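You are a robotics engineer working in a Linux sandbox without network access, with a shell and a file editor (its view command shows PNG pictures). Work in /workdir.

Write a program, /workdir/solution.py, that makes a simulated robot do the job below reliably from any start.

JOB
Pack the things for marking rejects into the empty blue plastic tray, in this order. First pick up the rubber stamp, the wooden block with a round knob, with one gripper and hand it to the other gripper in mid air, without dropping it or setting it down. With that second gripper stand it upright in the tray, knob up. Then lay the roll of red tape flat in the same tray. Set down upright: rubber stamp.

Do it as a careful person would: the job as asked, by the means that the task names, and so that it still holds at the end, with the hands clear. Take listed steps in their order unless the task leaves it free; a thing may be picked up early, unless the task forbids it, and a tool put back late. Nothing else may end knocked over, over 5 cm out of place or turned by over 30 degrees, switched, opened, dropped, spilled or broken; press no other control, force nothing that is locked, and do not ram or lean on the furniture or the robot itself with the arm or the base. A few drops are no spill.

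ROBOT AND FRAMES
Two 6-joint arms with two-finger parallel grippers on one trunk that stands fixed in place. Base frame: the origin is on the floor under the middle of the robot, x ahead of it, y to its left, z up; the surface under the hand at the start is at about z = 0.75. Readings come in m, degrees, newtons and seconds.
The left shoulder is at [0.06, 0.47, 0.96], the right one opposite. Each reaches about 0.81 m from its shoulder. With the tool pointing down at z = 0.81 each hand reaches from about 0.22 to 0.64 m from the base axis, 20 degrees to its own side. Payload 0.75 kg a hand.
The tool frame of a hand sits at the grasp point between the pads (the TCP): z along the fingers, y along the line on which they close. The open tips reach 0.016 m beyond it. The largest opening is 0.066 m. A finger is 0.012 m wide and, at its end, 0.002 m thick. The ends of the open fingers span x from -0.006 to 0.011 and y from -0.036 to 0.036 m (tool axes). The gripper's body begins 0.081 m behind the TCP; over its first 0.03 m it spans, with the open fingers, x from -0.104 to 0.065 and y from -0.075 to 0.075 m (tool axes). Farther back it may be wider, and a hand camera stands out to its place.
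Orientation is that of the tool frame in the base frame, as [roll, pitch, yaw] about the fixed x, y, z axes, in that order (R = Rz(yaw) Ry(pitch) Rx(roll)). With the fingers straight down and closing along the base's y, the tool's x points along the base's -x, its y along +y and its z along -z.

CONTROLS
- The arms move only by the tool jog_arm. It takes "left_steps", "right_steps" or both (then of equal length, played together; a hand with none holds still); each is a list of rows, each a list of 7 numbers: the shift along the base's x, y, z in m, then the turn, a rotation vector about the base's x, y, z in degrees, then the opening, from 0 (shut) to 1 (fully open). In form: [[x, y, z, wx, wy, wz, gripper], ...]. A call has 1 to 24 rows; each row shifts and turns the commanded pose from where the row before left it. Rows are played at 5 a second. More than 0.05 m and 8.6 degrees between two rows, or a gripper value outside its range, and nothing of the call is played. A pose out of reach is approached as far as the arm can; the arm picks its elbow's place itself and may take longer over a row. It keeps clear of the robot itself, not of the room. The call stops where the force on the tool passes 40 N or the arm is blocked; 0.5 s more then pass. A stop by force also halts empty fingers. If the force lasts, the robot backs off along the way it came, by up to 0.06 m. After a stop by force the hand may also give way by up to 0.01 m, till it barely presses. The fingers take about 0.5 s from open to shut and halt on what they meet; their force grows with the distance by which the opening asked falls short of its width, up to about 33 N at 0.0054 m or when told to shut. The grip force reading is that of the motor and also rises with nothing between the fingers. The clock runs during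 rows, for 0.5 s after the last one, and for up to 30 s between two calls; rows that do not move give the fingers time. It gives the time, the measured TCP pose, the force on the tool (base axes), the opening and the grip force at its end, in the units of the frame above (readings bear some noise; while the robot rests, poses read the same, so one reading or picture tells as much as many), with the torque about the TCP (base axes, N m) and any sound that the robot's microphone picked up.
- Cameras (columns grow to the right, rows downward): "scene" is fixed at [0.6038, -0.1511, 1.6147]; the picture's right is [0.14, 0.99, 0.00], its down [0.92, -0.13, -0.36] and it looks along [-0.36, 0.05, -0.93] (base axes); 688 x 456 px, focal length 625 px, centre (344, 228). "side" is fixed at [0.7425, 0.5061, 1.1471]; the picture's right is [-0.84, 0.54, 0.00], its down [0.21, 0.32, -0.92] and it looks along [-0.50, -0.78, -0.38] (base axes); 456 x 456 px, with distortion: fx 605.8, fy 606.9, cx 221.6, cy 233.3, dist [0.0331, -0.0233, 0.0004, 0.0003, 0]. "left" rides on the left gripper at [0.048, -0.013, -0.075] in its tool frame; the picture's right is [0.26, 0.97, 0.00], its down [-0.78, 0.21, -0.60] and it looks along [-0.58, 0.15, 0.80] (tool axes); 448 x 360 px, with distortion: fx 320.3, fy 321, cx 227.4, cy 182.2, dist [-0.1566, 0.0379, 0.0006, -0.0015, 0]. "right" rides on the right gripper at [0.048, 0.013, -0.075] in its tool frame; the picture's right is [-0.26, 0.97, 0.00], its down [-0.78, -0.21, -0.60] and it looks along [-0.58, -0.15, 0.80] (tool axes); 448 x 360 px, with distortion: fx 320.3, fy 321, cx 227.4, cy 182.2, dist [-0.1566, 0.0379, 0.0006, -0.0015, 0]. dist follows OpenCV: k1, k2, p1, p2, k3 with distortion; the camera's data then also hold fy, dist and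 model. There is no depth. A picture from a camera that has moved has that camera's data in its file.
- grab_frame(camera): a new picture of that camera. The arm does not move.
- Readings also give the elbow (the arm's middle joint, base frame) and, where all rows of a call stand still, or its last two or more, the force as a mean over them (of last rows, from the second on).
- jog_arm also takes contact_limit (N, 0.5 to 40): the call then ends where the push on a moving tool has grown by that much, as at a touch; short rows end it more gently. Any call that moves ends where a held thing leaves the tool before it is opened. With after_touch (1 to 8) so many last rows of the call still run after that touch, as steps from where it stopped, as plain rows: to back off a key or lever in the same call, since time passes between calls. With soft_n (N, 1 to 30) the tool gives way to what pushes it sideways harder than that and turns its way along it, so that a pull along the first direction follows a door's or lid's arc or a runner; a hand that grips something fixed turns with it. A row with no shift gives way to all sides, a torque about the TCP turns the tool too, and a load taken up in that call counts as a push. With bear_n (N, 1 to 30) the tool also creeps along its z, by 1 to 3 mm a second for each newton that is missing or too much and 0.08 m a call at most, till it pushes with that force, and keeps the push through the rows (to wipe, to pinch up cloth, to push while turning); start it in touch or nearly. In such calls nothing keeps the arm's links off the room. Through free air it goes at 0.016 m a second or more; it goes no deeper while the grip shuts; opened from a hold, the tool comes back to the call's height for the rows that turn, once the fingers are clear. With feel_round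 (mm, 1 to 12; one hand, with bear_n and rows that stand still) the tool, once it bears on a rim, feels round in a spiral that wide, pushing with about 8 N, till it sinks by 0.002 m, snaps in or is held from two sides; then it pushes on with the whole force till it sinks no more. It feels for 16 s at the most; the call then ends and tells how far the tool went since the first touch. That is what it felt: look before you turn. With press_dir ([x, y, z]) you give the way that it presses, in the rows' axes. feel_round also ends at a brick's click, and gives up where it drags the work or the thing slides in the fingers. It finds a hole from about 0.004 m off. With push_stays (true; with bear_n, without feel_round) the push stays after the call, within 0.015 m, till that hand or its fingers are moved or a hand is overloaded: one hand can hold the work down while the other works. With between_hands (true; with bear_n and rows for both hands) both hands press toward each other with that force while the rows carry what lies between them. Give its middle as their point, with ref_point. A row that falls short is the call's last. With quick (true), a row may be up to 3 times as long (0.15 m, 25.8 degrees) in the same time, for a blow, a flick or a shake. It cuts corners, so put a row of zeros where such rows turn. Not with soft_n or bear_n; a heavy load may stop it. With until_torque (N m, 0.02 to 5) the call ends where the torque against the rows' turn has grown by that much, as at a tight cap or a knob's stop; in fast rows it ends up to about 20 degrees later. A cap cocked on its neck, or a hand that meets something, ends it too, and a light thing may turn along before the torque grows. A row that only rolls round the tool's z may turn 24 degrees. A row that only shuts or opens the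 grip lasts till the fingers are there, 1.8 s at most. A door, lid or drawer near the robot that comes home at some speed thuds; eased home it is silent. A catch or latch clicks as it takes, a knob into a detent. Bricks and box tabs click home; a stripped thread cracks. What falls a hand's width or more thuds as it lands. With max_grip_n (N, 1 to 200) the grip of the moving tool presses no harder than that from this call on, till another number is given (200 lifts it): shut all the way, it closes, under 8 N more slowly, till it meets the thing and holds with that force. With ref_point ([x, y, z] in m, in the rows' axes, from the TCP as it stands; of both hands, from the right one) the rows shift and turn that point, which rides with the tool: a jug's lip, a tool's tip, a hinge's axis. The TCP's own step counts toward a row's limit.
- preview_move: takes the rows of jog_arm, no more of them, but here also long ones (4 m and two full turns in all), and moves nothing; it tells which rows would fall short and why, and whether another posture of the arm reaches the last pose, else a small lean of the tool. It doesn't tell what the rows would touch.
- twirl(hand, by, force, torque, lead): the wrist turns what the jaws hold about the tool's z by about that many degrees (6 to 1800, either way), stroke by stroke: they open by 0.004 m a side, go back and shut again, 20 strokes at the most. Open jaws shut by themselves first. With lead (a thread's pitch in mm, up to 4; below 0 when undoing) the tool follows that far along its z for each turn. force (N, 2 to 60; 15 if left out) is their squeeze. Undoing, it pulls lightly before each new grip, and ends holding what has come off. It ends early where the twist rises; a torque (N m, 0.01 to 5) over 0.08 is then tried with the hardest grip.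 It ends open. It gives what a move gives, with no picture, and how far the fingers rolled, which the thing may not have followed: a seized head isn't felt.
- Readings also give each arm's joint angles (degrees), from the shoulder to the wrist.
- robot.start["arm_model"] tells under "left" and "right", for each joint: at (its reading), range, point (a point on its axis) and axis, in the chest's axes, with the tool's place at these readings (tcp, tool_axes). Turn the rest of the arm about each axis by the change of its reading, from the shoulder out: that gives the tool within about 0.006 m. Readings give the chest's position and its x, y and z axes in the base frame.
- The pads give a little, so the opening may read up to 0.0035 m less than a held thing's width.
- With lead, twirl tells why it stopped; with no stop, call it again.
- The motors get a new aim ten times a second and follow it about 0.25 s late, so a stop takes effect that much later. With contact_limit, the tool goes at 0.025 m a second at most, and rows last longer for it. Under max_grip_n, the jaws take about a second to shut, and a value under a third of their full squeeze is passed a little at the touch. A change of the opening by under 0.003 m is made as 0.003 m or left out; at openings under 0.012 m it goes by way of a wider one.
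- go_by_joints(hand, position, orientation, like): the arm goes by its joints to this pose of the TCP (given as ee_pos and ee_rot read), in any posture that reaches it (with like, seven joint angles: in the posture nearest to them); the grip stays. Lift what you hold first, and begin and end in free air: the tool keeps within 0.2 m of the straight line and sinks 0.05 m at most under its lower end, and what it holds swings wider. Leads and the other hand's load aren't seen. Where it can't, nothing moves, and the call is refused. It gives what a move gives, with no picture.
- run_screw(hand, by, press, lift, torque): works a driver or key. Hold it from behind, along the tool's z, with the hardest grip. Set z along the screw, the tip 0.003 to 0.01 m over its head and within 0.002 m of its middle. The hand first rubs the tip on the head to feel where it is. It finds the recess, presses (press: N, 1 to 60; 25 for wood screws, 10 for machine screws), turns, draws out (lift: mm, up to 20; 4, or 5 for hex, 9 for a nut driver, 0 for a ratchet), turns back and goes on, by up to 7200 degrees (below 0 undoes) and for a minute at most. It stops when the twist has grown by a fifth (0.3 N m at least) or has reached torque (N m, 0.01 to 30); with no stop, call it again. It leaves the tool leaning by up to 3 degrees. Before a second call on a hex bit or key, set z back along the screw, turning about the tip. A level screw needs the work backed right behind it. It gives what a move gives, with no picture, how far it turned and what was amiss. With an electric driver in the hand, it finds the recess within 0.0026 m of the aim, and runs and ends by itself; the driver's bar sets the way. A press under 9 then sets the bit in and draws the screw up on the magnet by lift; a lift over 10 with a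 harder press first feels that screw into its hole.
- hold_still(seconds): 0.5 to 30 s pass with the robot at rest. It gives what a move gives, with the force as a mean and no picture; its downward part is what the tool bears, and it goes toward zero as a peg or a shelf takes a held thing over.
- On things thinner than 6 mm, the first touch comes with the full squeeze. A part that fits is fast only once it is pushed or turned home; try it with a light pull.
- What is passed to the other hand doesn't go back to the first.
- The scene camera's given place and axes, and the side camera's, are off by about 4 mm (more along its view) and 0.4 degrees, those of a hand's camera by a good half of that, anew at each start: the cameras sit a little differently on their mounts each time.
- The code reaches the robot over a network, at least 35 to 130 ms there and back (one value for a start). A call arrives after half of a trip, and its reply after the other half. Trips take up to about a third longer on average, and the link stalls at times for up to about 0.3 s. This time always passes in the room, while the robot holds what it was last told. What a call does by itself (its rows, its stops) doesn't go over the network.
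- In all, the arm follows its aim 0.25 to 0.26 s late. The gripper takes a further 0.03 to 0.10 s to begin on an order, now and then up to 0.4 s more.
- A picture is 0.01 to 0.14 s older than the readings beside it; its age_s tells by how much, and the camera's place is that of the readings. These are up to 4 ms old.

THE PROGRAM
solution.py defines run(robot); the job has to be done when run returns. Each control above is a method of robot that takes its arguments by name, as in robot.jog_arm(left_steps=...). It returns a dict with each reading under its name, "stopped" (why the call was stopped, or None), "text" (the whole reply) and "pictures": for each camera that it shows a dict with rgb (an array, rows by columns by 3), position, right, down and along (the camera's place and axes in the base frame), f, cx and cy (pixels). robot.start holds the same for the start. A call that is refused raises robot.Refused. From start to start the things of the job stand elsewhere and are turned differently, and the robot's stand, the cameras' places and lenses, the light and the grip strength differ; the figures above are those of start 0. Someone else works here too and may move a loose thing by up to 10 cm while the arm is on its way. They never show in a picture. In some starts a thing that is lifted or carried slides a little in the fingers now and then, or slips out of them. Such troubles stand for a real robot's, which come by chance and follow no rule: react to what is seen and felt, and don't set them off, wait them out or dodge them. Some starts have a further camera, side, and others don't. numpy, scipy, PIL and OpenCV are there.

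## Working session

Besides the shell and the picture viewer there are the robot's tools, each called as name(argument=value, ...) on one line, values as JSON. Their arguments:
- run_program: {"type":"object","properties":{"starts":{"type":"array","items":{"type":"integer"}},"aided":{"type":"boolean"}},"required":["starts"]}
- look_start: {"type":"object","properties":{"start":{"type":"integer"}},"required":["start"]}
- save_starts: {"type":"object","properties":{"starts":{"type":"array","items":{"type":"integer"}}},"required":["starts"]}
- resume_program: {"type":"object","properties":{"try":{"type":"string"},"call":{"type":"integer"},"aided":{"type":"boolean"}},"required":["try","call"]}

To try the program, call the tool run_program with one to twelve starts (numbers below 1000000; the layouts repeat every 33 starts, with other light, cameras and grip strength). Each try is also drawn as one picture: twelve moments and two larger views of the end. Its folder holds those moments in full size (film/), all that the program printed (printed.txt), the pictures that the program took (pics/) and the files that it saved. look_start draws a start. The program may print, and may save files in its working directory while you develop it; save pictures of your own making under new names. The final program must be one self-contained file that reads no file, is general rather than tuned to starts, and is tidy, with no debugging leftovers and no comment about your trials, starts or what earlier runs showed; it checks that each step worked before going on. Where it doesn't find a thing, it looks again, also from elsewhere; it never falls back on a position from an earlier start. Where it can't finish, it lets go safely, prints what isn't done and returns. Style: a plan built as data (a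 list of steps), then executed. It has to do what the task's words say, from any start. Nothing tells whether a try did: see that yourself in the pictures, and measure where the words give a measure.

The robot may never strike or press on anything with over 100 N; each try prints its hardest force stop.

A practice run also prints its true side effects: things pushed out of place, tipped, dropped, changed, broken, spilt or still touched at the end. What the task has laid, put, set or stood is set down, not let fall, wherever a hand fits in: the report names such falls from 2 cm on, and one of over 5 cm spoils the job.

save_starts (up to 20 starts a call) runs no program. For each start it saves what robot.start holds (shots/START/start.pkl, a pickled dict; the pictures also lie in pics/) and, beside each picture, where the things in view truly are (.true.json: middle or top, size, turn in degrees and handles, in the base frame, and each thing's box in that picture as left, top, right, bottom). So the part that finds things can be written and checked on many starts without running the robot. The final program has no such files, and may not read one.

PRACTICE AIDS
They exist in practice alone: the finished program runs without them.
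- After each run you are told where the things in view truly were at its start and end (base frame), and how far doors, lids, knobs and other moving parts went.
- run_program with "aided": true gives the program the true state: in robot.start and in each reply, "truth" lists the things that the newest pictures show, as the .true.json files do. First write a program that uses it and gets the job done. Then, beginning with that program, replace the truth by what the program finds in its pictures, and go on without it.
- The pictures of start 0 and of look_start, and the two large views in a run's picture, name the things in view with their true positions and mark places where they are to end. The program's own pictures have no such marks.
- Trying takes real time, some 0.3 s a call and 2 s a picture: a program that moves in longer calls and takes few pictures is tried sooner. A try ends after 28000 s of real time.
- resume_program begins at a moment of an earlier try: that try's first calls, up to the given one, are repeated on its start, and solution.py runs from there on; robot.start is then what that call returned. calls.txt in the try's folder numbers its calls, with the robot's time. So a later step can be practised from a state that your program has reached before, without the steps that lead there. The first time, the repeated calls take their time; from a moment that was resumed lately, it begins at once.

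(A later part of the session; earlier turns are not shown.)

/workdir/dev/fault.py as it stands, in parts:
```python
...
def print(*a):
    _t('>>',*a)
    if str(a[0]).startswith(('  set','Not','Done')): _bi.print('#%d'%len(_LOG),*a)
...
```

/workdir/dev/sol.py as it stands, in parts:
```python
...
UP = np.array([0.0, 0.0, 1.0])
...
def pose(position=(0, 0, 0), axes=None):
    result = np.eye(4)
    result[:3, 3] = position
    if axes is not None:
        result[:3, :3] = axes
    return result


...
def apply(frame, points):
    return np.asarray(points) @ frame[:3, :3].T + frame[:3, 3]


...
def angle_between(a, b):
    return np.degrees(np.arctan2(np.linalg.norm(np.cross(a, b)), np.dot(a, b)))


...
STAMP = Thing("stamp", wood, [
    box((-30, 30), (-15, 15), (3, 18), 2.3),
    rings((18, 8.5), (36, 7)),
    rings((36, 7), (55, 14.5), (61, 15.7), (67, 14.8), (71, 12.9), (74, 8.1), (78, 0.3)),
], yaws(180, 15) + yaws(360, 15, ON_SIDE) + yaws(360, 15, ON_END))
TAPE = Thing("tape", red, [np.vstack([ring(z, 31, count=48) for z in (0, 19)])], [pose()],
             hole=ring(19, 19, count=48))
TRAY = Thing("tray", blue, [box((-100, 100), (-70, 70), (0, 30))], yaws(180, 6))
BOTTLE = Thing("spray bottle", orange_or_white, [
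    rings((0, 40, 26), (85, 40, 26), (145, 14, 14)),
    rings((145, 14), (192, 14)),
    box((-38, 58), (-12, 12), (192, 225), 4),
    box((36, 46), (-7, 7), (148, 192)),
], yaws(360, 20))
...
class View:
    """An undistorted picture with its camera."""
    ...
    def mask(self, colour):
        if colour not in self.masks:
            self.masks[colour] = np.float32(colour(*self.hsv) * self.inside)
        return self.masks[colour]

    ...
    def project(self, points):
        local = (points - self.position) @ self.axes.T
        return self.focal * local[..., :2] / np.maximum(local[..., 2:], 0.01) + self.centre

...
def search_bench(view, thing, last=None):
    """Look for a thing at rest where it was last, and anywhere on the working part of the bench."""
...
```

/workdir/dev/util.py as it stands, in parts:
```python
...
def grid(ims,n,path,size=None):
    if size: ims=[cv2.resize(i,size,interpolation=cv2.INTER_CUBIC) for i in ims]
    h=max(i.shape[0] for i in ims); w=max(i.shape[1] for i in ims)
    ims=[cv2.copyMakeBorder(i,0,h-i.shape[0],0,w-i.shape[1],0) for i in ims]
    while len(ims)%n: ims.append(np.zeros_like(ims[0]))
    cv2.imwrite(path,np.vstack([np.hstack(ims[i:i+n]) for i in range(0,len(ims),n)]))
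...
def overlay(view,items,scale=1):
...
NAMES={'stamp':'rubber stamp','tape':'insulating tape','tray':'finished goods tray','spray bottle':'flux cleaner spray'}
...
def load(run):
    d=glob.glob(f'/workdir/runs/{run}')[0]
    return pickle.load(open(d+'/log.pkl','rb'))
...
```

run_program(starts=[1,2,3,4,5,6,7,8,9,11], aided=true)

```text
start 1: the program ran to its end; ended at 377 s after 218 calls; force stops 0; side effects: none; picture: runs/019_start1/film.png
truly, at the start (base frame, m): rubber stamp middle [0.506, -0.111, 0.789], turned 0.0 degrees; finished goods tray middle [0.552, 0.042, 0.765], turned -135.0 degrees; insulating tape middle [0.443, -0.161, 0.759], turned -138.0 degrees; scouring sponge middle [0.325, -0.156, 0.766]; flux cleaner spray trigger middle [0.63, -0.19, 0.93], turned to -0.0 degrees (shut 0.0, open 20.0); ink pad middle [0.488, -0.29, 0.758], turned -135.0 degrees; flux cleaner spray middle [0.608, -0.212, 0.862], turned -135.0 degrees; lot card middle [0.41, -0.042, 0.75], turned -135.0 degrees; soldering station plug middle [0.459, 0.078, 0.668], turned -135.0 degrees; battery tester switch middle [0.638, 0.17, 0.789], turned to -24.0 degrees (shut -24.0, open 24.0); battery tester plug middle [0.731, -0.08, 0.764], turned -135.0 degrees
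truly, at the end (base frame, m): rubber stamp middle [0.593, 0.031, 0.791], turned 153.0 degrees; finished goods tray middle [0.559, 0.044, 0.765], turned -135.0 degrees; insulating tape middle [0.518, 0.052, 0.762], turned -107.0 degrees; scouring sponge middle [0.325, -0.156, 0.766]; ink pad middle [0.488, -0.29, 0.758], turned -135.0 degrees; flux cleaner spray trigger middle [0.63, -0.19, 0.93], turned to -0.0 degrees (shut 0.0, open 20.0); flux cleaner spray middle [0.608, -0.212, 0.862], turned -135.0 degrees; battery tester switch middle [0.638, 0.17, 0.789], turned to -24.0 degrees (shut -24.0, open 24.0); lot card middle [0.41, -0.042, 0.75], turned -135.0 degrees
truly, parts that move: flux cleaner spray trigger turns from 0 (shut) to 20 (open) degrees: -0 at the start, -0 to -0 on the way, -0 at the end; battery tester switch turns from -24 (shut) to 24 (open) degrees: -24 at the start, -24 to -24 on the way, -24 at the end; battery tester spring contact slides from 0 (shut) to 6 (open) mm: -0 at the start, -0 to -0 on the way, -0 at the end
FAULT ('drop', 'right', 'stamp', 1, 0.7)
#25   setback: the right hand has lost its load
#48   setback: the right arm fell short of its goal
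#215 Done: the stamp stands in the tray and the tape lies beside it.

start 2: the program ran to its end; ended at 363 s after 206 calls; force stops 0; side effects: none; picture: runs/019_start2/film.png
truly, at the start (base frame, m): rubber stamp middle [0.51, -0.22, 0.789], turned 52.0 degrees; finished goods tray middle [0.525, 0.032, 0.765], turned 40.0 degrees; insulating tape middle [0.424, -0.155, 0.759], turned -135.0 degrees; flux cleaner spray trigger middle [0.594, -0.226, 0.93], turned to -0.0 degrees (shut 0.0, open 20.0); scouring sponge middle [0.29, -0.191, 0.766]; flux cleaner spray middle [0.573, -0.247, 0.862], turned -135.0 degrees; lot card middle [0.375, -0.078, 0.75], turned -135.0 degrees; ink pad middle [0.452, -0.325, 0.758], turned -135.0 degrees; battery tester switch middle [0.602, 0.135, 0.789], turned to -24.0 degrees (shut -24.0, open 24.0); soldering station plug middle [0.424, 0.043, 0.668], turned -135.0 degrees; battery tester cord middle [0.668, 0.047, 0.758]; battery tester middle [0.675, 0.193, 0.773], turned -120.0 degrees; battery tester spring contact middle [0.695, 0.18, 0.79], slid to -0.0 (shut 0.0, open 0.006); battery tester plug middle [0.695, -0.115, 0.764], turned -135.0 degrees
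truly, at the end (base frame, m): rubber stamp middle [0.564, -0.005, 0.791], turned 136.0 degrees; finished goods tray middle [0.525, 0.032, 0.765], turned 40.0 degrees; insulating tape middle [0.486, 0.046, 0.762], turned -96.0 degrees; scouring sponge middle [0.29, -0.191, 0.766]; ink pad middle [0.452, -0.325, 0.758], turned -135.0 degrees; flux cleaner spray trigger middle [0.594, -0.226, 0.93], turned to -0.0 degrees (shut 0.0, open 20.0); flux cleaner spray middle [0.573, -0.247, 0.862], turned -135.0 degrees; lot card middle [0.375, -0.078, 0.75], turned -135.0 degrees; battery tester switch middle [0.602, 0.135, 0.789], turned to -24.0 degrees (shut -24.0, open 24.0)
truly, parts that move: flux cleaner spray trigger turns from 0 (shut) to 20 (open) degrees: -0 at the start, -0 to -0 on the way, -0 at the end; battery tester switch turns from -24 (shut) to 24 (open) degrees: -24 at the start, -24 to -24 on the way, -24 at the end; battery tester spring contact slides from 0 (shut) to 6 (open) mm: -0 at the start, -0 to -0 on the way, -0 at the end
FAULT ('drop', 'right', 'stamp', 2, 0.8)
#30   setback: the right hand has lost its load
#133   setback: the tape is not where it was
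#203 Done: the stamp stands in the tray and the tape lies beside it.

start 3: the program ran to its end; ended at 322 s after 185 calls; force stops 0; side effects: none; picture: runs/019_start3/film.png
truly, at the start (base frame, m): rubber stamp middle [0.583, -0.152, 0.789], turned 37.0 degrees; finished goods tray middle [0.517, 0.007, 0.765], turned -135.0 degrees; insulating tape middle [0.409, -0.185, 0.759], turned -66.0 degrees; scouring sponge middle [0.29, -0.191, 0.766]; flux cleaner spray trigger middle [0.594, -0.226, 0.93], turned to -0.0 degrees (shut 0.0, open 20.0); flux cleaner spray middle [0.573, -0.247, 0.862], turned -135.0 degrees; ink pad middle [0.452, -0.325, 0.758], turned -135.0 degrees; lot card middle [0.375, -0.078, 0.75], turned -135.0 degrees; battery tester switch middle [0.602, 0.135, 0.789], turned to -24.0 degrees (shut -24.0, open 24.0); soldering station plug middle [0.424, 0.043, 0.668], turned -135.0 degrees; battery tester plug middle [0.695, -0.115, 0.764], turned -135.0 degrees; battery tester cord middle [0.668, 0.047, 0.758]; battery tester middle [0.675, 0.193, 0.773], turned -120.0 degrees; battery tester spring contact middle [0.695, 0.18, 0.79], slid to -0.0 (shut 0.0, open 0.006)
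truly, at the end (base frame, m): rubber stamp middle [0.497, 0.056, 0.791], turned 95.0 degrees; finished goods tray middle [0.517, 0.007, 0.765], turned -135.0 degrees; insulating tape middle [0.538, -0.038, 0.762], turned -16.0 degrees; scouring sponge middle [0.29, -0.191, 0.766]; ink pad middle [0.452, -0.325, 0.758], turned -135.0 degrees; flux cleaner spray trigger middle [0.594, -0.226, 0.93], turned to -0.0 degrees (shut 0.0, open 20.0); flux cleaner spray middle [0.573, -0.247, 0.862], turned -135.0 degrees; lot card middle [0.375, -0.078, 0.75], turned -135.0 degrees; battery tester switch middle [0.602, 0.135, 0.789], turned to -24.0 degrees (shut -24.0, open 24.0)
truly, parts that move: flux cleaner spray trigger turns from 0 (shut) to 20 (open) degrees: -0 at the start, -0 to -0 on the way, -0 at the end; battery tester switch turns from -24 (shut) to 24 (open) degrees: -24 at the start, -24 to -24 on the way, -24 at the end; battery tester spring contact slides from 0 (shut) to 6 (open) mm: -0 at the start, -0 to -0 on the way, -0 at the end
FAULT ('drop', 'left', 'stamp', 1, 0.25)
#48   setback: the left hand has lost its load
#119   setback: the tape is not where it was
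#182 Done: the stamp stands in the tray and the tape lies beside it.

start 4: the program ran to its end; ended at 218 s after 144 calls; force stops 0; side effects: none; picture: runs/019_start4/film.png
truly, at the start (base frame, m): rubber stamp middle [0.509, -0.226, 0.789], turned -138.0 degrees; finished goods tray middle [0.517, -0.064, 0.765], turned -135.0 degrees; insulating tape middle [0.397, -0.238, 0.759], turned -120.0 degrees; scouring sponge middle [0.29, -0.262, 0.766]; ink pad middle [0.452, -0.396, 0.758], turned -135.0 degrees; flux cleaner spray trigger middle [0.594, -0.297, 0.93], turned to -0.0 degrees (shut 0.0, open 20.0); flux cleaner spray middle [0.573, -0.318, 0.862], turned -135.0 degrees; lot card middle [0.375, -0.148, 0.75], turned -135.0 degrees; battery tester switch middle [0.602, 0.064, 0.789], turned to -24.0 degrees (shut -24.0, open 24.0); soldering station plug middle [0.424, -0.028, 0.668], turned -135.0 degrees; battery tester cord middle [0.668, -0.024, 0.758]; battery tester middle [0.675, 0.122, 0.773], turned -120.0 degrees; battery tester spring contact middle [0.695, 0.109, 0.79], slid to -0.0 (shut 0.0, open 0.006)
truly, at the end (base frame, m): rubber stamp middle [0.527, -0.035, 0.791], turned -31.0 degrees; finished goods tray middle [0.517, -0.064, 0.765], turned -135.0 degrees; insulating tape middle [0.541, -0.108, 0.762], turned -70.0 degrees; scouring sponge middle [0.29, -0.262, 0.766]; flux cleaner spray trigger middle [0.594, -0.297, 0.93], turned to -0.0 degrees (shut 0.0, open 20.0); ink pad middle [0.452, -0.396, 0.758], turned -135.0 degrees; flux cleaner spray middle [0.573, -0.318, 0.862], turned -135.0 degrees; lot card middle [0.375, -0.148, 0.75], turned -135.0 degrees
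truly, parts that move: flux cleaner spray trigger turns from 0 (shut) to 20 (open) degrees: -0 at the start, -0 to -0 on the way, -0 at the end; battery tester switch turns from -24 (shut) to 24 (open) degrees: -24 at the start, -24 to -24 on the way, -24 at the end; battery tester spring contact slides from 0 (shut) to 6 (open) mm: -0 at the start, -0 to -0 on the way, -0 at the end
FAULT ('drop', 'left', 'stamp', 1, 1)
#144 Done: the stamp stands in the tray and the tape lies beside it.

start 5: the program ran to its end; ended at 291 s after 177 calls; force stops 0; side effects: none; picture: runs/019_start5/film.png
truly, at the start (base frame, m): rubber stamp middle [0.519, -0.199, 0.789], turned 81.0 degrees; finished goods tray middle [0.479, 0.014, 0.765], turned -138.0 degrees; insulating tape middle [0.424, -0.156, 0.759], turned -135.0 degrees; flux cleaner spray trigger middle [0.594, -0.226, 0.93], turned to -0.0 degrees (shut 0.0, open 20.0); scouring sponge middle [0.29, -0.191, 0.766]; flux cleaner spray middle [0.573, -0.247, 0.862], turned -135.0 degrees; lot card middle [0.375, -0.078, 0.75], turned -135.0 degrees; ink pad middle [0.452, -0.325, 0.758], turned -135.0 degrees; battery tester switch middle [0.602, 0.135, 0.789], turned to -24.0 degrees (shut -24.0, open 24.0); battery tester plug middle [0.695, -0.116, 0.764], turned -135.0 degrees
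truly, at the end (base frame, m): rubber stamp middle [0.526, -0.008, 0.791], turned -35.0 degrees; finished goods tray middle [0.479, 0.013, 0.765], turned -138.0 degrees; insulating tape middle [0.45, 0.036, 0.762], turned -118.0 degrees; scouring sponge middle [0.29, -0.191, 0.766]; ink pad middle [0.452, -0.325, 0.758], turned -135.0 degrees; flux cleaner spray trigger middle [0.594, -0.226, 0.93], turned to -0.0 degrees (shut 0.0, open 20.0); flux cleaner spray middle [0.573, -0.247, 0.862], turned -135.0 degrees; battery tester switch middle [0.602, 0.135, 0.789], turned to -24.0 degrees (shut -24.0, open 24.0); lot card middle [0.375, -0.078, 0.75], turned -135.0 degrees
truly, parts that move: flux cleaner spray trigger turns from 0 (shut) to 20 (open) degrees: -0 at the start, -0 to -0 on the way, -0 at the end; battery tester switch turns from -24 (shut) to 24 (open) degrees: -24 at the start, -24 to -24 on the way, -24 at the end; battery tester spring contact slides from 0 (shut) to 6 (open) mm: -0 at the start, -0 to -0 on the way, -0 at the end
FAULT ('drop', 'right', 'tape', 1, 1)
#107   setback: the right hand has lost its load
#174 Done: the stamp stands in the tray and the tape lies beside it.

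start 6: the program ran to its end; ended at 321 s after 181 calls; force stops 0; side effects: none; picture: runs/019_start6/film.png
truly, at the start (base frame, m): rubber stamp middle [0.584, -0.184, 0.789], turned 38.0 degrees; finished goods tray middle [0.482, -0.028, 0.765], turned -135.0 degrees; insulating tape middle [0.467, -0.239, 0.759], turned -163.0 degrees; flux cleaner spray trigger middle [0.559, -0.261, 0.93], turned to -0.0 degrees (shut 0.0, open 20.0); flux cleaner spray middle [0.537, -0.283, 0.862], turned -135.0 degrees; ink pad middle [0.417, -0.36, 0.758], turned -135.0 degrees; scouring sponge middle [0.255, -0.226, 0.766]; lot card middle [0.339, -0.113, 0.75], turned -135.0 degrees; battery tester switch middle [0.567, 0.099, 0.789], turned to -24.0 degrees (shut -24.0, open 24.0); soldering station plug middle [0.388, 0.008, 0.668], turned -135.0 degrees; battery tester plug middle [0.66, -0.151, 0.764], turned -135.0 degrees
truly, at the end (base frame, m): rubber stamp middle [0.531, -0.053, 0.791], turned 143.0 degrees; finished goods tray middle [0.482, -0.029, 0.765], turned -135.0 degrees; insulating tape middle [0.455, -0.006, 0.762], turned 77.0 degrees; flux cleaner spray trigger middle [0.559, -0.261, 0.93], turned to -0.0 degrees (shut 0.0, open 20.0); scouring sponge middle [0.255, -0.226, 0.766]; ink pad middle [0.417, -0.36, 0.758], turned -135.0 degrees; flux cleaner spray middle [0.537, -0.283, 0.862], turned -135.0 degrees; lot card middle [0.339, -0.113, 0.75], turned -135.0 degrees; battery tester switch middle [0.567, 0.099, 0.789], turned to -24.0 degrees (shut -24.0, open 24.0)
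truly, parts that move: flux cleaner spray trigger turns from 0 (shut) to 20 (open) degrees: -0 at the start, -0 to -0 on the way, -0 at the end; battery tester switch turns from -24 (shut) to 24 (open) degrees: -24 at the start, -24 to -24 on the way, -24 at the end; battery tester spring contact slides from 0 (shut) to 6 (open) mm: -0 at the start, -0 to -0 on the way, -0 at the end
FAULT ('drop', 'right', 'tape', 2, 0.5)
#109   setback: the right hand has lost its load
#178 Done: the stamp stands in the tray and the tape lies beside it.

start 7: the program ran to its end; ended at 445 s after 238 calls; force stops 0; side effects: insulating tape was dropped, not set down; insulating tape doesn't lie flat; insulating tape was let fall 12 cm into its place; picture: runs/019_start7/film.png
truly, at the start (base frame, m): rubber stamp middle [0.594, -0.134, 0.789], turned -143.0 degrees; finished goods tray middle [0.517, 0.007, 0.765], turned -135.0 degrees; insulating tape middle [0.402, -0.175, 0.759], turned -70.0 degrees; scouring sponge middle [0.29, -0.191, 0.766]; flux cleaner spray trigger middle [0.594, -0.226, 0.93], turned to -0.0 degrees (shut 0.0, open 20.0); lot card middle [0.375, -0.078, 0.75], turned -135.0 degrees; flux cleaner spray middle [0.573, -0.247, 0.862], turned -135.0 degrees; ink pad middle [0.452, -0.325, 0.758], turned -135.0 degrees; battery tester switch middle [0.602, 0.135, 0.789], turned to -24.0 degrees (shut -24.0, open 24.0); soldering station plug middle [0.424, 0.043, 0.668], turned -135.0 degrees; battery tester cord middle [0.668, 0.047, 0.758]; battery tester middle [0.675, 0.193, 0.773], turned -120.0 degrees; battery tester spring contact middle [0.695, 0.18, 0.79], slid to -0.0 (shut 0.0, open 0.006); battery tester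 plug middle [0.695, -0.116, 0.764], turned -135.0 degrees; yellow torch cover middle [0.794, 0.04, 0.81], turned 133.0 degrees; yellow torch cover middle [0.79, 0.034, 0.799], turned 133.0 degrees
truly, at the end (base frame, m): rubber stamp middle [0.56, -0.014, 0.791], turned -31.0 degrees; finished goods tray middle [0.518, 0.007, 0.765], turned -135.0 degrees; insulating tape middle [0.453, 0.002, 0.784], turned -41.0 degrees; scouring sponge middle [0.29, -0.191, 0.766]; flux cleaner spray trigger middle [0.594, -0.226, 0.93], turned to -0.0 degrees (shut 0.0, open 20.0); ink pad middle [0.452, -0.325, 0.758], turned -135.0 degrees; flux cleaner spray middle [0.573, -0.247, 0.862], turned -135.0 degrees; lot card middle [0.375, -0.078, 0.75], turned -135.0 degrees; battery tester switch middle [0.602, 0.135, 0.789], turned to -24.0 degrees (shut -24.0, open 24.0)
truly, parts that move: flux cleaner spray trigger turns from 0 (shut) to 20 (open) degrees: -0 at the start, -0 to -0 on the way, -0 at the end; battery tester switch turns from -24 (shut) to 24 (open) degrees: -24 at the start, -24 to -24 on the way, -24 at the end; battery tester spring contact slides from 0 (shut) to 6 (open) mm: -0 at the start, -0 to -0 on the way, -0 at the end
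FAULT ('drop', 'right', 'tape', 2, 1)
#90   setback: the tape is not where it was
#122   setback: the right hand has lost its load
#148   setback: the tape is nowhere to be seen
#167   setback: the tape is nowhere to be seen
#189   setback: the tape is nowhere to be seen
#210   setback: the tape is nowhere to be seen
#233   setback: the tape is nowhere to be seen
#235 Not done: find the things on the bench; pick up the tape; lay the tape in the tray

start 8: the program ran to its end; ended at 286 s after 174 calls; force stops 0; side effects: none; picture: runs/019_start8/film.png
truly, at the start (base frame, m): rubber stamp middle [0.566, -0.164, 0.789], turned 105.0 degrees; finished goods tray middle [0.46, 0.002, 0.765], turned -130.0 degrees; insulating tape middle [0.424, -0.146, 0.759], turned 117.0 degrees; flux cleaner spray trigger middle [0.559, -0.261, 0.93], turned to -0.0 degrees (shut 0.0, open 20.0); flux cleaner spray middle [0.537, -0.283, 0.862], turned -135.0 degrees; lot card middle [0.339, -0.113, 0.75], turned -135.0 degrees; battery tester switch middle [0.567, 0.099, 0.789], turned to -24.0 degrees (shut -24.0, open 24.0); ink pad middle [0.417, -0.36, 0.758], turned -135.0 degrees; scouring sponge middle [0.255, -0.226, 0.766]; battery tester cord middle [0.633, 0.011, 0.757]; battery tester middle [0.64, 0.158, 0.773], turned -120.0 degrees; battery tester spring contact middle [0.66, 0.145, 0.79], slid to -0.0 (shut 0.0, open 0.006); battery tester plug middle [0.66, -0.151, 0.764], turned -135.0 degrees; yellow torch cover middle [0.759, 0.005, 0.81], turned 133.0 degrees; yellow torch cover middle [0.755, -0.001, 0.799], turned 133.0 degrees; yellow torch cover middle [0.751, -0.008, 0.789], turned 133.0 degrees
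truly, at the end (base frame, m): rubber stamp middle [0.509, -0.01, 0.791], turned -23.0 degrees; finished goods tray middle [0.461, 0.002, 0.765], turned -131.0 degrees; insulating tape middle [0.433, 0.024, 0.762], turned 140.0 degrees; scouring sponge middle [0.255, -0.226, 0.766]; flux cleaner spray trigger middle [0.559, -0.261, 0.93], turned to -0.0 degrees (shut 0.0, open 20.0); ink pad middle [0.417, -0.36, 0.758], turned -135.0 degrees; flux cleaner spray middle [0.537, -0.283, 0.862], turned -135.0 degrees; lot card middle [0.339, -0.113, 0.75], turned -135.0 degrees; battery tester switch middle [0.567, 0.099, 0.789], turned to -24.0 degrees (shut -24.0, open 24.0)
truly, parts that move: flux cleaner spray trigger turns from 0 (shut) to 20 (open) degrees: -0 at the start, -0 to -0 on the way, -0 at the end; battery tester switch turns from -24 (shut) to 24 (open) degrees: -24 at the start, -24 to -24 on the way, -24 at the end; battery tester spring contact slides from 0 (shut) to 6 (open) mm: -0 at the start, -0 to -0 on the way, -0 at the end
FAULT ('blind', (1,), True)
#72   setback: the tray is not where it was
#174 Done: the stamp stands in the tray and the tape lies beside it.

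start 9: the program ran to its end; ended at 368 s after 210 calls; force stops 0; side effects: none; picture: runs/019_start9/film.png
truly, at the start (base frame, m): rubber stamp middle [0.515, -0.247, 0.789], turned -150.0 degrees; finished goods tray middle [0.502, -0.04, 0.765], turned 32.0 degrees; insulating tape middle [0.45, -0.196, 0.759], turned 165.0 degrees; scouring sponge middle [0.29, -0.262, 0.766]; flux cleaner spray trigger middle [0.594, -0.296, 0.93], turned to -0.0 degrees (shut 0.0, open 20.0); lot card middle [0.375, -0.148, 0.75], turned -135.0 degrees; flux cleaner spray middle [0.573, -0.318, 0.862], turned -135.0 degrees; ink pad middle [0.452, -0.396, 0.758], turned -135.0 degrees; soldering station plug middle [0.424, -0.028, 0.668], turned -135.0 degrees; battery tester plug middle [0.695, -0.186, 0.764], turned -135.0 degrees; battery tester switch middle [0.602, 0.064, 0.789], turned to -24.0 degrees (shut -24.0, open 24.0)
truly, at the end (base frame, m): rubber stamp middle [0.538, -0.055, 0.791], turned -53.0 degrees; finished goods tray middle [0.502, -0.04, 0.765], turned 32.0 degrees; insulating tape middle [0.469, -0.019, 0.762], turned 165.0 degrees; scouring sponge middle [0.29, -0.262, 0.766]; flux cleaner spray trigger middle [0.594, -0.296, 0.93], turned to -0.0 degrees (shut 0.0, open 20.0); ink pad middle [0.452, -0.396, 0.758], turned -135.0 degrees; flux cleaner spray middle [0.573, -0.318, 0.862], turned -135.0 degrees; lot card middle [0.375, -0.148, 0.75], turned -135.0 degrees
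truly, parts that move: flux cleaner spray trigger turns from 0 (shut) to 20 (open) degrees: -0 at the start, -0 to -0 on the way, -0 at the end; battery tester switch turns from -24 (shut) to 24 (open) degrees: -24 at the start, -24 to -24 on the way, -24 at the end; battery tester spring contact slides from 0 (shut) to 6 (open) mm: -0 at the start, -0 to -0 on the way, -0 at the end
FAULT ('tip', 'right', 'stamp', 1, 0.8, 70)
#24   setback: the right hand has lost its load
#41   setback: the stamp is not where it was
#205 Done: the stamp stands in the tray and the tape lies beside it.

start 11: the program ran to its end; ended at 327 s after 193 calls; force stops 0; side effects: none; picture: runs/019_start11/film.png
truly, at the start (base frame, m): rubber stamp middle [0.484, -0.208, 0.789], turned 177.0 degrees; finished goods tray middle [0.537, -0.004, 0.765], turned -46.0 degrees; insulating tape middle [0.436, -0.131, 0.759], turned -132.0 degrees; flux cleaner spray trigger middle [0.594, -0.226, 0.93], turned to -0.0 degrees (shut 0.0, open 20.0); flux cleaner spray middle [0.573, -0.247, 0.862], turned -135.0 degrees; ink pad middle [0.452, -0.325, 0.758], turned -135.0 degrees; scouring sponge middle [0.29, -0.191, 0.766]; lot card middle [0.375, -0.078, 0.75], turned -135.0 degrees; battery tester switch middle [0.602, 0.135, 0.789], turned to -24.0 degrees (shut -24.0, open 24.0); soldering station plug middle [0.424, 0.043, 0.668], turned -135.0 degrees; battery tester plug middle [0.695, -0.116, 0.764], turned -135.0 degrees; battery tester cord middle [0.668, 0.047, 0.758]; battery tester middle [0.675, 0.193, 0.773], turned -120.0 degrees; battery tester spring contact middle [0.695, 0.18, 0.79], slid to -0.0 (shut 0.0, open 0.006)
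truly, at the end (base frame, m): rubber stamp middle [0.567, -0.002, 0.791], turned -49.0 degrees; finished goods tray middle [0.538, -0.004, 0.765], turned -46.0 degrees; insulating tape middle [0.517, -0.051, 0.762], turned -112.0 degrees; scouring sponge middle [0.29, -0.191, 0.766]; ink pad middle [0.452, -0.325, 0.758], turned -135.0 degrees; flux cleaner spray trigger middle [0.594, -0.226, 0.93], turned to -0.0 degrees (shut 0.0, open 20.0); flux cleaner spray middle [0.573, -0.247, 0.862], turned -135.0 degrees; lot card middle [0.375, -0.078, 0.75], turned -135.0 degrees; battery tester switch middle [0.602, 0.135, 0.789], turned to -24.0 degrees (shut -24.0, open 24.0)
truly, parts that move: flux cleaner spray trigger turns from 0 (shut) to 20 (open) degrees: -0 at the start, -0 to -0 on the way, -0 at the end; battery tester switch turns from -24 (shut) to 24 (open) degrees: -24 at the start, -24 to -24 on the way, -24 at the end; battery tester spring contact slides from 0 (shut) to 6 (open) mm: -0 at the start, -0 to -0 on the way, -0 at the end
FAULT ('tip', 'right', 'stamp', 1, 0.8, -70)
#26   setback: the right hand has lost its load
#124   setback: the tape is not where it was
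#188 Done: the stamp stands in the tray and the tape lies beside it.
```

```bash
cd /workdir/dev; for s in 2 3 7 11; do echo == $s; grep -B3 "setback: the tape is not" ../runs/019_start$s/trace.txt | grep SEE | cut -c1-170; done; echo == 1; grep -n "" ../runs/019_start1/trace.txt | sed -n '/lost its load/,/fell short/p' | cut -c1-190 | sed 's/  */ /g' | tail -32; echo == 9;  sed -n '/lost its load/,/not where/p' ../runs/019_start9/trace.txt | grep -E "SEE|>>" | cut -c1-190
```

```text
== 2
  SEE 40 sight right tape @[ 484 -178  752] d[ 56.7 -20.2   3.7] w[-0.3 -0.2 -0. ] c0.91 e0.85 s0.76 ([0.477, -0.183, 0.759], -142.0, 0, [0.75, 0.769])
== 3
  SEE 41 sight right tape @[ 486 -178  750] d[78.3 10.2  0.7] w[-1.8 -0.8  0.1] c0.87 e0.93 s0.60 ([0.487, -0.18, 0.759], -64.0, 0, [0.75, 0.769])
== 7
  SEE 29 sight right tape @[ 432 -210  787] d[ 38.  -24.5  37.5] w[ 1.3  2.  -0.1] c0.27 e0.25 s0.44 ([0.49, -0.205, 0.759], -65.0, 0, [0.75, 0.769])
== 11
  SEE 41 sight right tape @[ 436 -125  753] d[0. 0. 0.] w[0. 0. 0.] c0.00 e0.00 s0.00 ([0.499, -0.196, 0.759], -134.0, 0, [0.75, 0.769])
== 1
32:>> setback: the right hand has lost its load
33: #28 r n3 d[0 0 0] w[0 0 0] g0.18 -> [ 523.3 -117.8 878.6] F[-1 -2 -8] op11.9 
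34: #29 r n8 d[-50 2 33] w[0 0 0] g0.18 -> [ 478.3 -112.9 918.2] F[11 15 -6] op11.9 
35: #30 r n15 d[-198 -217 152] w[-10 46 27] g0.18 -> [ 280.5 -329.2 1082.8] F[ 0 1 -10] op11.9 
36:>> find the things on the bench
37: SEE 9 search scene spray bottle @[ 596 -210 750] d[0.3 0.1 0. ] w[ 0. 0. -0.5] c0.56 e0.62 s0.26
38: SEE 10 search scene tray @[547 54 750] d[0.5 0.4 0. ] w[ 0. -0. 0.] c0.96 e0.95 s1.00 ([0.553, 0.043, 0.765], -135.0, 0, [0.75, 0.78])
39: SEE 11 search scene stamp @[503 -39 750] d[0. 0. 0.] w[ 0. 0. 107.9] c0.65 e0.51 s0.92 ([0.505, -0.057, 0.766], 5.0, 89, [0.749, 0.782])
40: #32 r n8 d[ 69 129 -53] w[ -2 5 -28] g0.18 -> [ 347.5 -203.5 1034.6] F[-11 -12 -8] op11.9 
41: SEE 12 search right stamp @[ 488 -111 765] d[0. 0. 0.] w[ 7.8 -123.6 -123.6] c0.64 e0.75 s0.96 ([0.505, -0.057, 0.766], 5.0, 89, [0.749, 0.782])
42: #34 r n1 d[-1 -1 8] w[ 1 -1 0] g0.18 -> [ 348.1 -202.6 1037.3] F[-5 -7 -9] op11.9 
43: #35 r n8 d[ -68 -127 33] w[ 1 -4 30] g0.18 -> [ 282.7 -326.3 1076.3] F[9 7 6] op11.9 
44: SEE 13 search scene tape @[ 438 -151 750] d[0.1 0. 0. ] w[0. 0. 2.3] c0.88 e0.88 s0.95 ([0.443, -0.161, 0.759], -138.0, 0, [0.75, 0.769])
45:>> pick up the stamp with the right hand
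46:>> cost 17.0
47: #36 r n3 d[0 0 0] w[0 0 0] g1.00 -> [ 280.7 -328.1 1075.5] F[6 4 0] op66.0 
48: #37 r n21 d[ 174 274 -214] w[ 20 4 -111] g1.00 -> [452. -58.4 858.9] F[-16 -20 0] op66.0 
49: SEE 14 search scene stamp @[503 -39 750] d[ 15.2 71.8 -15.3] w[ 81.1 -51.6 -61.4] c0.67 e0.49 s0.92 ([0.505, -0.057, 0.766], 5.0, 89, [0.749, 0.782])
50: SEE 15 sight right stamp @[ 511 -106 761] d[23.3 4.9 -3.9] w[-0.2 0.5 0.2] c0.80 e0.75 s0.90 ([0.505, -0.057, 0.766], 5.0, 89, [0.749, 0.782])
51: #40 r n8 d[ 36 11 -39] w[2 0 0] g1.00 -> [485.2 -45.9 819.6] F[-17 -19 2] op66.0 
52: #41 r n1 d[ 3 -1 0] w[1 0 0] g1.00 -> [490.1 -47. 819.5] F[-3 -2 2] op66.0 
53: #42 r n3 d[0 0 0] w[0 0 0] g0.67 -> [490.6 -46.9 819.5] F[-12 -13 2] op43.9 
54: SEE 16 sight right stamp @[ 513 -105 762] d[1.6 1.3 0.7] w[-0.2 0.6 -0.4] c0.83 e0.81 s0.94 ([0.505, -0.057, 0.766], 5.0, 89, [0.749, 0.782])
55: #44 r n5 d[ 6 2 -24] w[-1 1 0] g0.67 -> [495. -46.1 795.1] F[-19 -22 3] op43.9 
56: SEE 17 sight right stamp @[ 513 -104 762] d[ 0.9 0.6 -0.2] w[-0.3 0.5 -0.2] c0.84 e0.77 s0.93 ([0.505, -0.057, 0.766], 5.0, 89, [0.749, 0.782])
57: #46 r n5 d[ 9 2 -24] w[0 0 0] g0.67 -> [506.6 -39.4 785. ] F[-23 -23 11] op43.6 
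58: #47 r n2 d[ -3 -4 -14] w[-1 1 0] g0.67 -> [507.3 -39.2 784.9] F[-15 -14 18] op43.9 
59: #48 r n2 d[ -3 -5 -14] w[-1 1 0] g0.67 -> [507.7 -39.2 784.9] F[-22 -20 24] op43.9 
60:>> setback: the right arm fell short of its goal
== 9
>>   setback: the right hand has lost its load
>> find the things on the bench
  SEE 9 search scene spray bottle @[ 568 -327  750] d[-0.1  0.1  0. ] w[ 0.  -0.   0.4] c0.47 e0.43 s0.93
  SEE 10 search scene tray @[502 -40 750] d[-0. -0.  0.] w[-0.  0. -0.] c0.95 e0.94 s0.98 ([0.502, -0.04, 0.765], 32.0, 0, [0.75, 0.78])
  SEE 11 search scene stamp @[ 540 -205  765] d[0. 0. 0.] w[ 21.6 115.7 115.7] c0.80 e0.92 s0.95 ([0.555, -0.167, 0.766], 159.0, 89, [0.749, 0.782])
  SEE 12 search scene tape @[ 449 -197  750] d[0. 0. 0.] w[-0.   0.   1.9] c0.86 e0.90 s0.95 ([0.45, -0.196, 0.759], 165.0, 0, [0.75, 0.769])
>> pick up the stamp with the right hand
>> cost 36.5
  SEE 13 search scene stamp @[ 540 -206  765] d[ 0.3 -1.5  0. ] w[ 0.  -0.   0.6] c0.75 e0.74 s0.45 ([0.555, -0.167, 0.766], 159.0, 89, [0.749, 0.782])
  SEE 14 sight right stamp @[ 538 -203  766] d[-1.6  2.2  0.2] w[3.  1.4 1. ] c0.91 e0.96 s0.95 ([0.555, -0.167, 0.766], 159.0, 89, [0.749, 0.782])
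  SEE 15 sight right stamp @[ 497 -259  766] d[-40.8 -56.7   0.1] w[0.5 0.5 0.3] c0.96 e0.95 s0.97 ([0.51, -0.223, 0.766], 160.0, 89, [0.749, 0.782])
>>   setback: the stamp is not where it was
```

View /workdir/runs/019_start1/film.png

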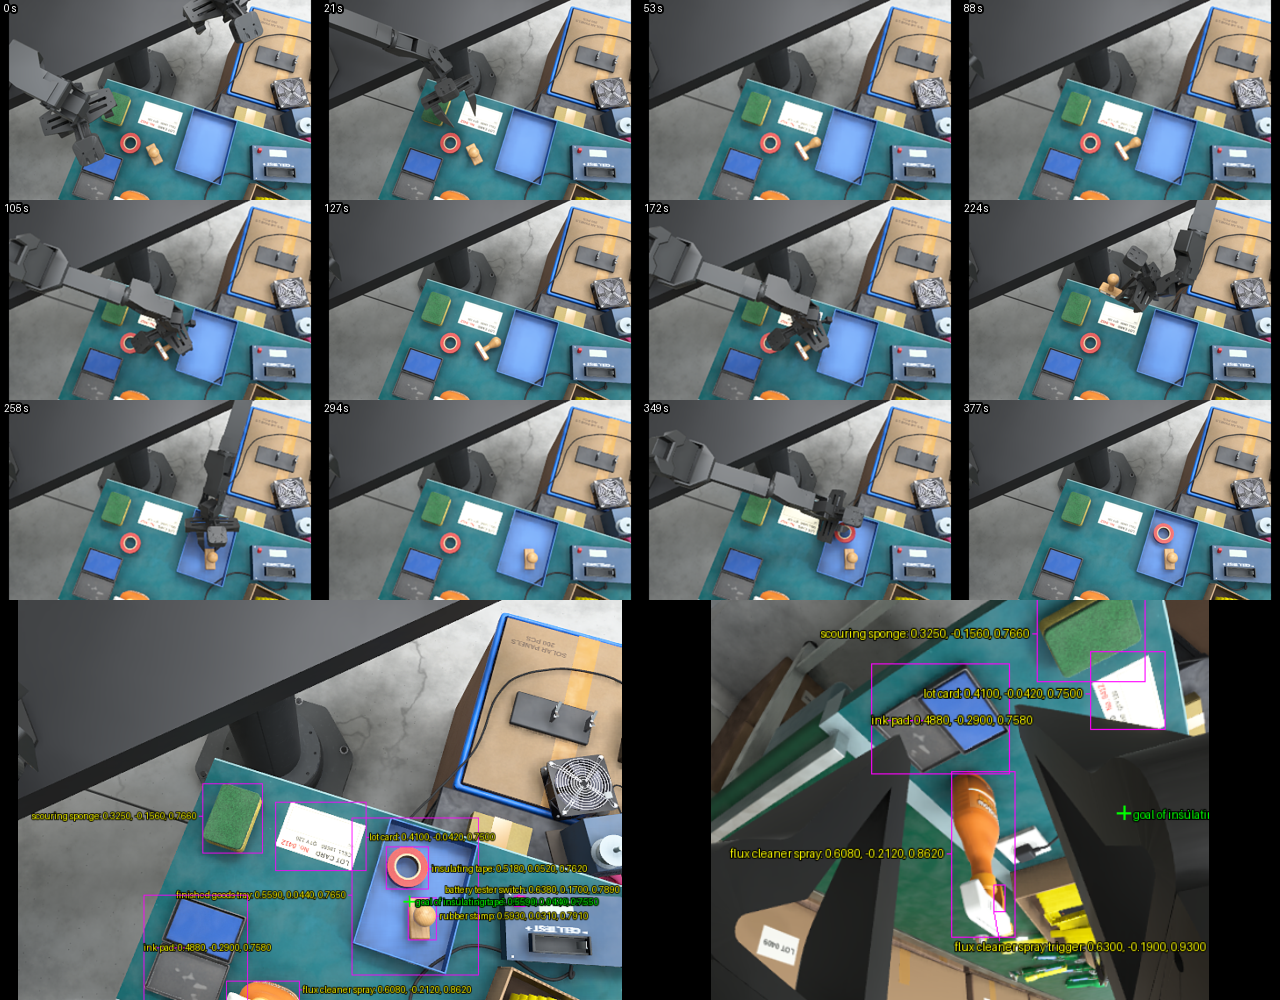

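```bash
cd /workdir/dev; for s in 1 2 3 5 6 7 9 11; do echo == $s; grep -E "SEE.*search (scene|right|left) (stamp|tape)" ../runs/019_start$s/trace.txt | grep -vE ", 0, \[" | cut -c1-170 | sed 's/  */ /g' | head -5; done; cat > t_dbg.py <<'E'
from util import *
import sol
from sol import *
out=[]
TH={t.name:t for t in (STAMP,TAPE,TRAY,BOTTLE)}
import sys
for run,i in eval(sys.argv[1]):
    L,S,st=load(run); s=S[i]; r=L[s['call']][2]; v=View(list(r['pictures'].values())[0]); th=TH[s['thing']]
    t=[t for t in r['truth'] if t['name']==NAMES[th.name]][0]
    f=search_bench(v,th)
    a=overlay(v,[(th,f.pose)],4); c=(v.project(np.array(t['centre']))*4).astype(int)
    m=cv2.resize(cv2.cvtColor(np.uint8(v.mask(th.colour)*255),8),None,fx=4,fy=4)
    print(run,i,'%.2f %.2f %.2f'%(f.colour,f.edges,f.shown),apply(f.pose,th.middle).round(3),'tilt %.0f'%angle_between(f.pose[:3,2],UP),t['centre'],t.get('tilt'))
    out+=[x[max(0,c[1]-150):c[1]+150,max(0,c[0]-150):c[0]+150] for x in (a,m)]
grid(out,4,'a.png')
E
n=$(grep -E "SEE.*search scene tape" ../runs/019_start7/trace.txt | tail -1 | awk '{print $2}'); python3 t_dbg.py "[('019_start1',11),('019_start1',12),('019_start9',11),('019_start7',$n),('019_start7',$n+1),('019_start7',$n+2)]"
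```

```text
== 1
 SEE 11 search scene stamp @[503 -39 750] d[0. 0. 0.] w[ 0. 0. 107.9] c0.65 e0.51 s0.92 ([0.505, -0.057, 0.766], 5.0, 89, [0.749, 0.782])
 SEE 12 search right stamp @[ 488 -111 765] d[0. 0. 0.] w[ 7.8 -123.6 -123.6] c0.64 e0.75 s0.96 ([0.505, -0.057, 0.766], 5.0, 89, [0.749, 0.782])
 SEE 14 search scene stamp @[503 -39 750] d[ 15.2 71.8 -15.3] w[ 81.1 -51.6 -61.4] c0.67 e0.49 s0.92 ([0.505, -0.057, 0.766], 5.0, 89, [0.749, 0.782])
 SEE 20 search scene stamp @[503 -39 750] d[ 15.3 72. -15.3] w[ 81.2 -51.3 -61. ] c0.64 e0.47 s0.91 ([0.505, -0.057, 0.766], 5.0, 89, [0.749, 0.782])
 SEE 21 search right stamp @[ 487 -110 765] d[-0.5 0.5 0. ] w[-0. -0. -0.1] c0.77 e0.83 s0.72 ([0.505, -0.057, 0.766], 5.0, 89, [0.749, 0.782])
== 2
 SEE 13 search scene stamp @[429 -20 784] d[0. 0. 0.] w[-62.9 93.5 45.7] c0.83 e0.79 s0.94 ([0.448, 0.017, 0.788], 68.0, 77, [0.749, 0.827])
 SEE 15 search scene stamp @[423 -16 784] d[-5.9 3.7 0. ] w[ 0. -0. -7.4] c0.76 e0.76 s0.49 ([0.448, 0.017, 0.788], 68.0, 77, [0.749, 0.827])
== 3
 SEE 20 search scene stamp @[417 -41 750] d[0. 0. 0.] w[ -0. 0. 136.5] c0.88 e0.79 s0.96 ([0.421, -0.031, 0.789], 136.0, 2, [0.75, 0.829])
 SEE 22 search scene stamp @[417 -41 750] d[ 0. -0.1 0. ] w[-0. 0. 0.5] c0.89 e0.79 s0.95 ([0.421, -0.031, 0.789], 136.0, 2, [0.75, 0.829])
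== 5
== 6
 SEE 39 search scene tape @[ 413 -193 750] d[0. 0. 0.] w[0. 0. 0.6] c0.90 e0.94 s0.97 ([0.415, -0.192, 0.759], 40.0, 180, [0.75, 0.769])
 SEE 40 search scene tape @[ 413 -193 750] d[0.1 0.3 0. ] w[-0. -0. 1.4] c0.91 e0.92 s0.98 ([0.415, -0.192, 0.759], 40.0, 180, [0.75, 0.769])
 SEE 59 search scene tape @[454 -4 750] d[ 0.6 3.2 -2. ] w[ 0. -0. 1.3] c0.76 e0.67 s1.00 ([0.455, -0.006, 0.762], 77.0, 180, [0.752, 0.771])
== 7
 SEE 46 search scene tape @[434 -13 750] d[0. 0. 0.] w[-0. -0. -0.2] c0.25 e0.14 s0.97 ([0.453, 0.002, 0.784], -41.0, 90, [0.74, 0.827])
 SEE 47 search right tape @[ 204 -131 750] d[0. 0. 0.] w[0. 0. 0.] c0.00 e0.00 s0.00 ([0.453, 0.002, 0.784], -41.0, 90, [0.74, 0.827])
 SEE 48 search right tape @[ 208 -155 750] d[0. 0. 0.] w[0. 0. 0.] c0.00 e0.00 s0.00 ([0.453, 0.002, 0.784], -41.0, 90, [0.74, 0.827])
 SEE 49 search right tape @[ 216 -109 750] d[0. 0. 0.] w[0. 0. 0.] c0.00 e0.00 s0.00 ([0.453, 0.002, 0.784], -41.0, 90, [0.74, 0.827])
 SEE 50 search left tape @[484 16 750] d[0. 0. 0.] w[0. 0. 0.] c0.26 e0.14 s0.79 ([0.453, 0.002, 0.784], -41.0, 90, [0.74, 0.827])
== 9
 SEE 11 search scene stamp @[ 540 -205 765] d[0. 0. 0.] w[ 21.6 115.7 115.7] c0.80 e0.92 s0.95 ([0.555, -0.167, 0.766], 159.0, 89, [0.749, 0.782])
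 SEE 13 search scene stamp @[ 540 -206 765] d[ 0.3 -1.5 0. ] w[ 0. -0. 0.6] c0.75 e0.74 s0.45 ([0.555, -0.167, 0.766], 159.0, 89, [0.749, 0.782])
 SEE 18 search scene stamp @[ 495 -261 765] d[-44.5 -56.1 0. ] w[-0. 0. 0.9] c0.83 e0.94 s0.96 ([0.51, -0.223, 0.766], 160.0, 89, [0.749, 0.782])
 SEE 20 search scene stamp @[ 495 -261 765] d[ 0.1 -0.1 0. ] w[ 0. -0. 0.2] c0.91 e0.90 s0.91 ([0.51, -0.223, 0.766], 160.0, 89, [0.749, 0.782])
== 11
019_start1 11 0.65 0.51 0.92 [ 0.503 -0.039  0.79 ] tilt 0 [0.505, -0.057, 0.766] 89
019_start1 12 0.64 0.75 0.96 [ 0.483 -0.071  0.765] tilt 90 [0.505, -0.057, 0.766] 89
019_start9 11 0.80 0.92 0.95 [ 0.554 -0.167  0.765] tilt 90 [0.555, -0.167, 0.766] 89
019_start7 82 0.25 0.14 0.97 [ 0.434 -0.013  0.76 ] tilt 0 [0.453, 0.002, 0.784] 90
019_start7 83 0.00 0.00 0.00 [ 0.202 -0.131  0.76 ] tilt 0 [0.453, 0.002, 0.784] 90
019_start7 84 0.00 0.00 0.00 [ 0.209 -0.156  0.76 ] tilt 0 [0.453, 0.002, 0.784] 90
```

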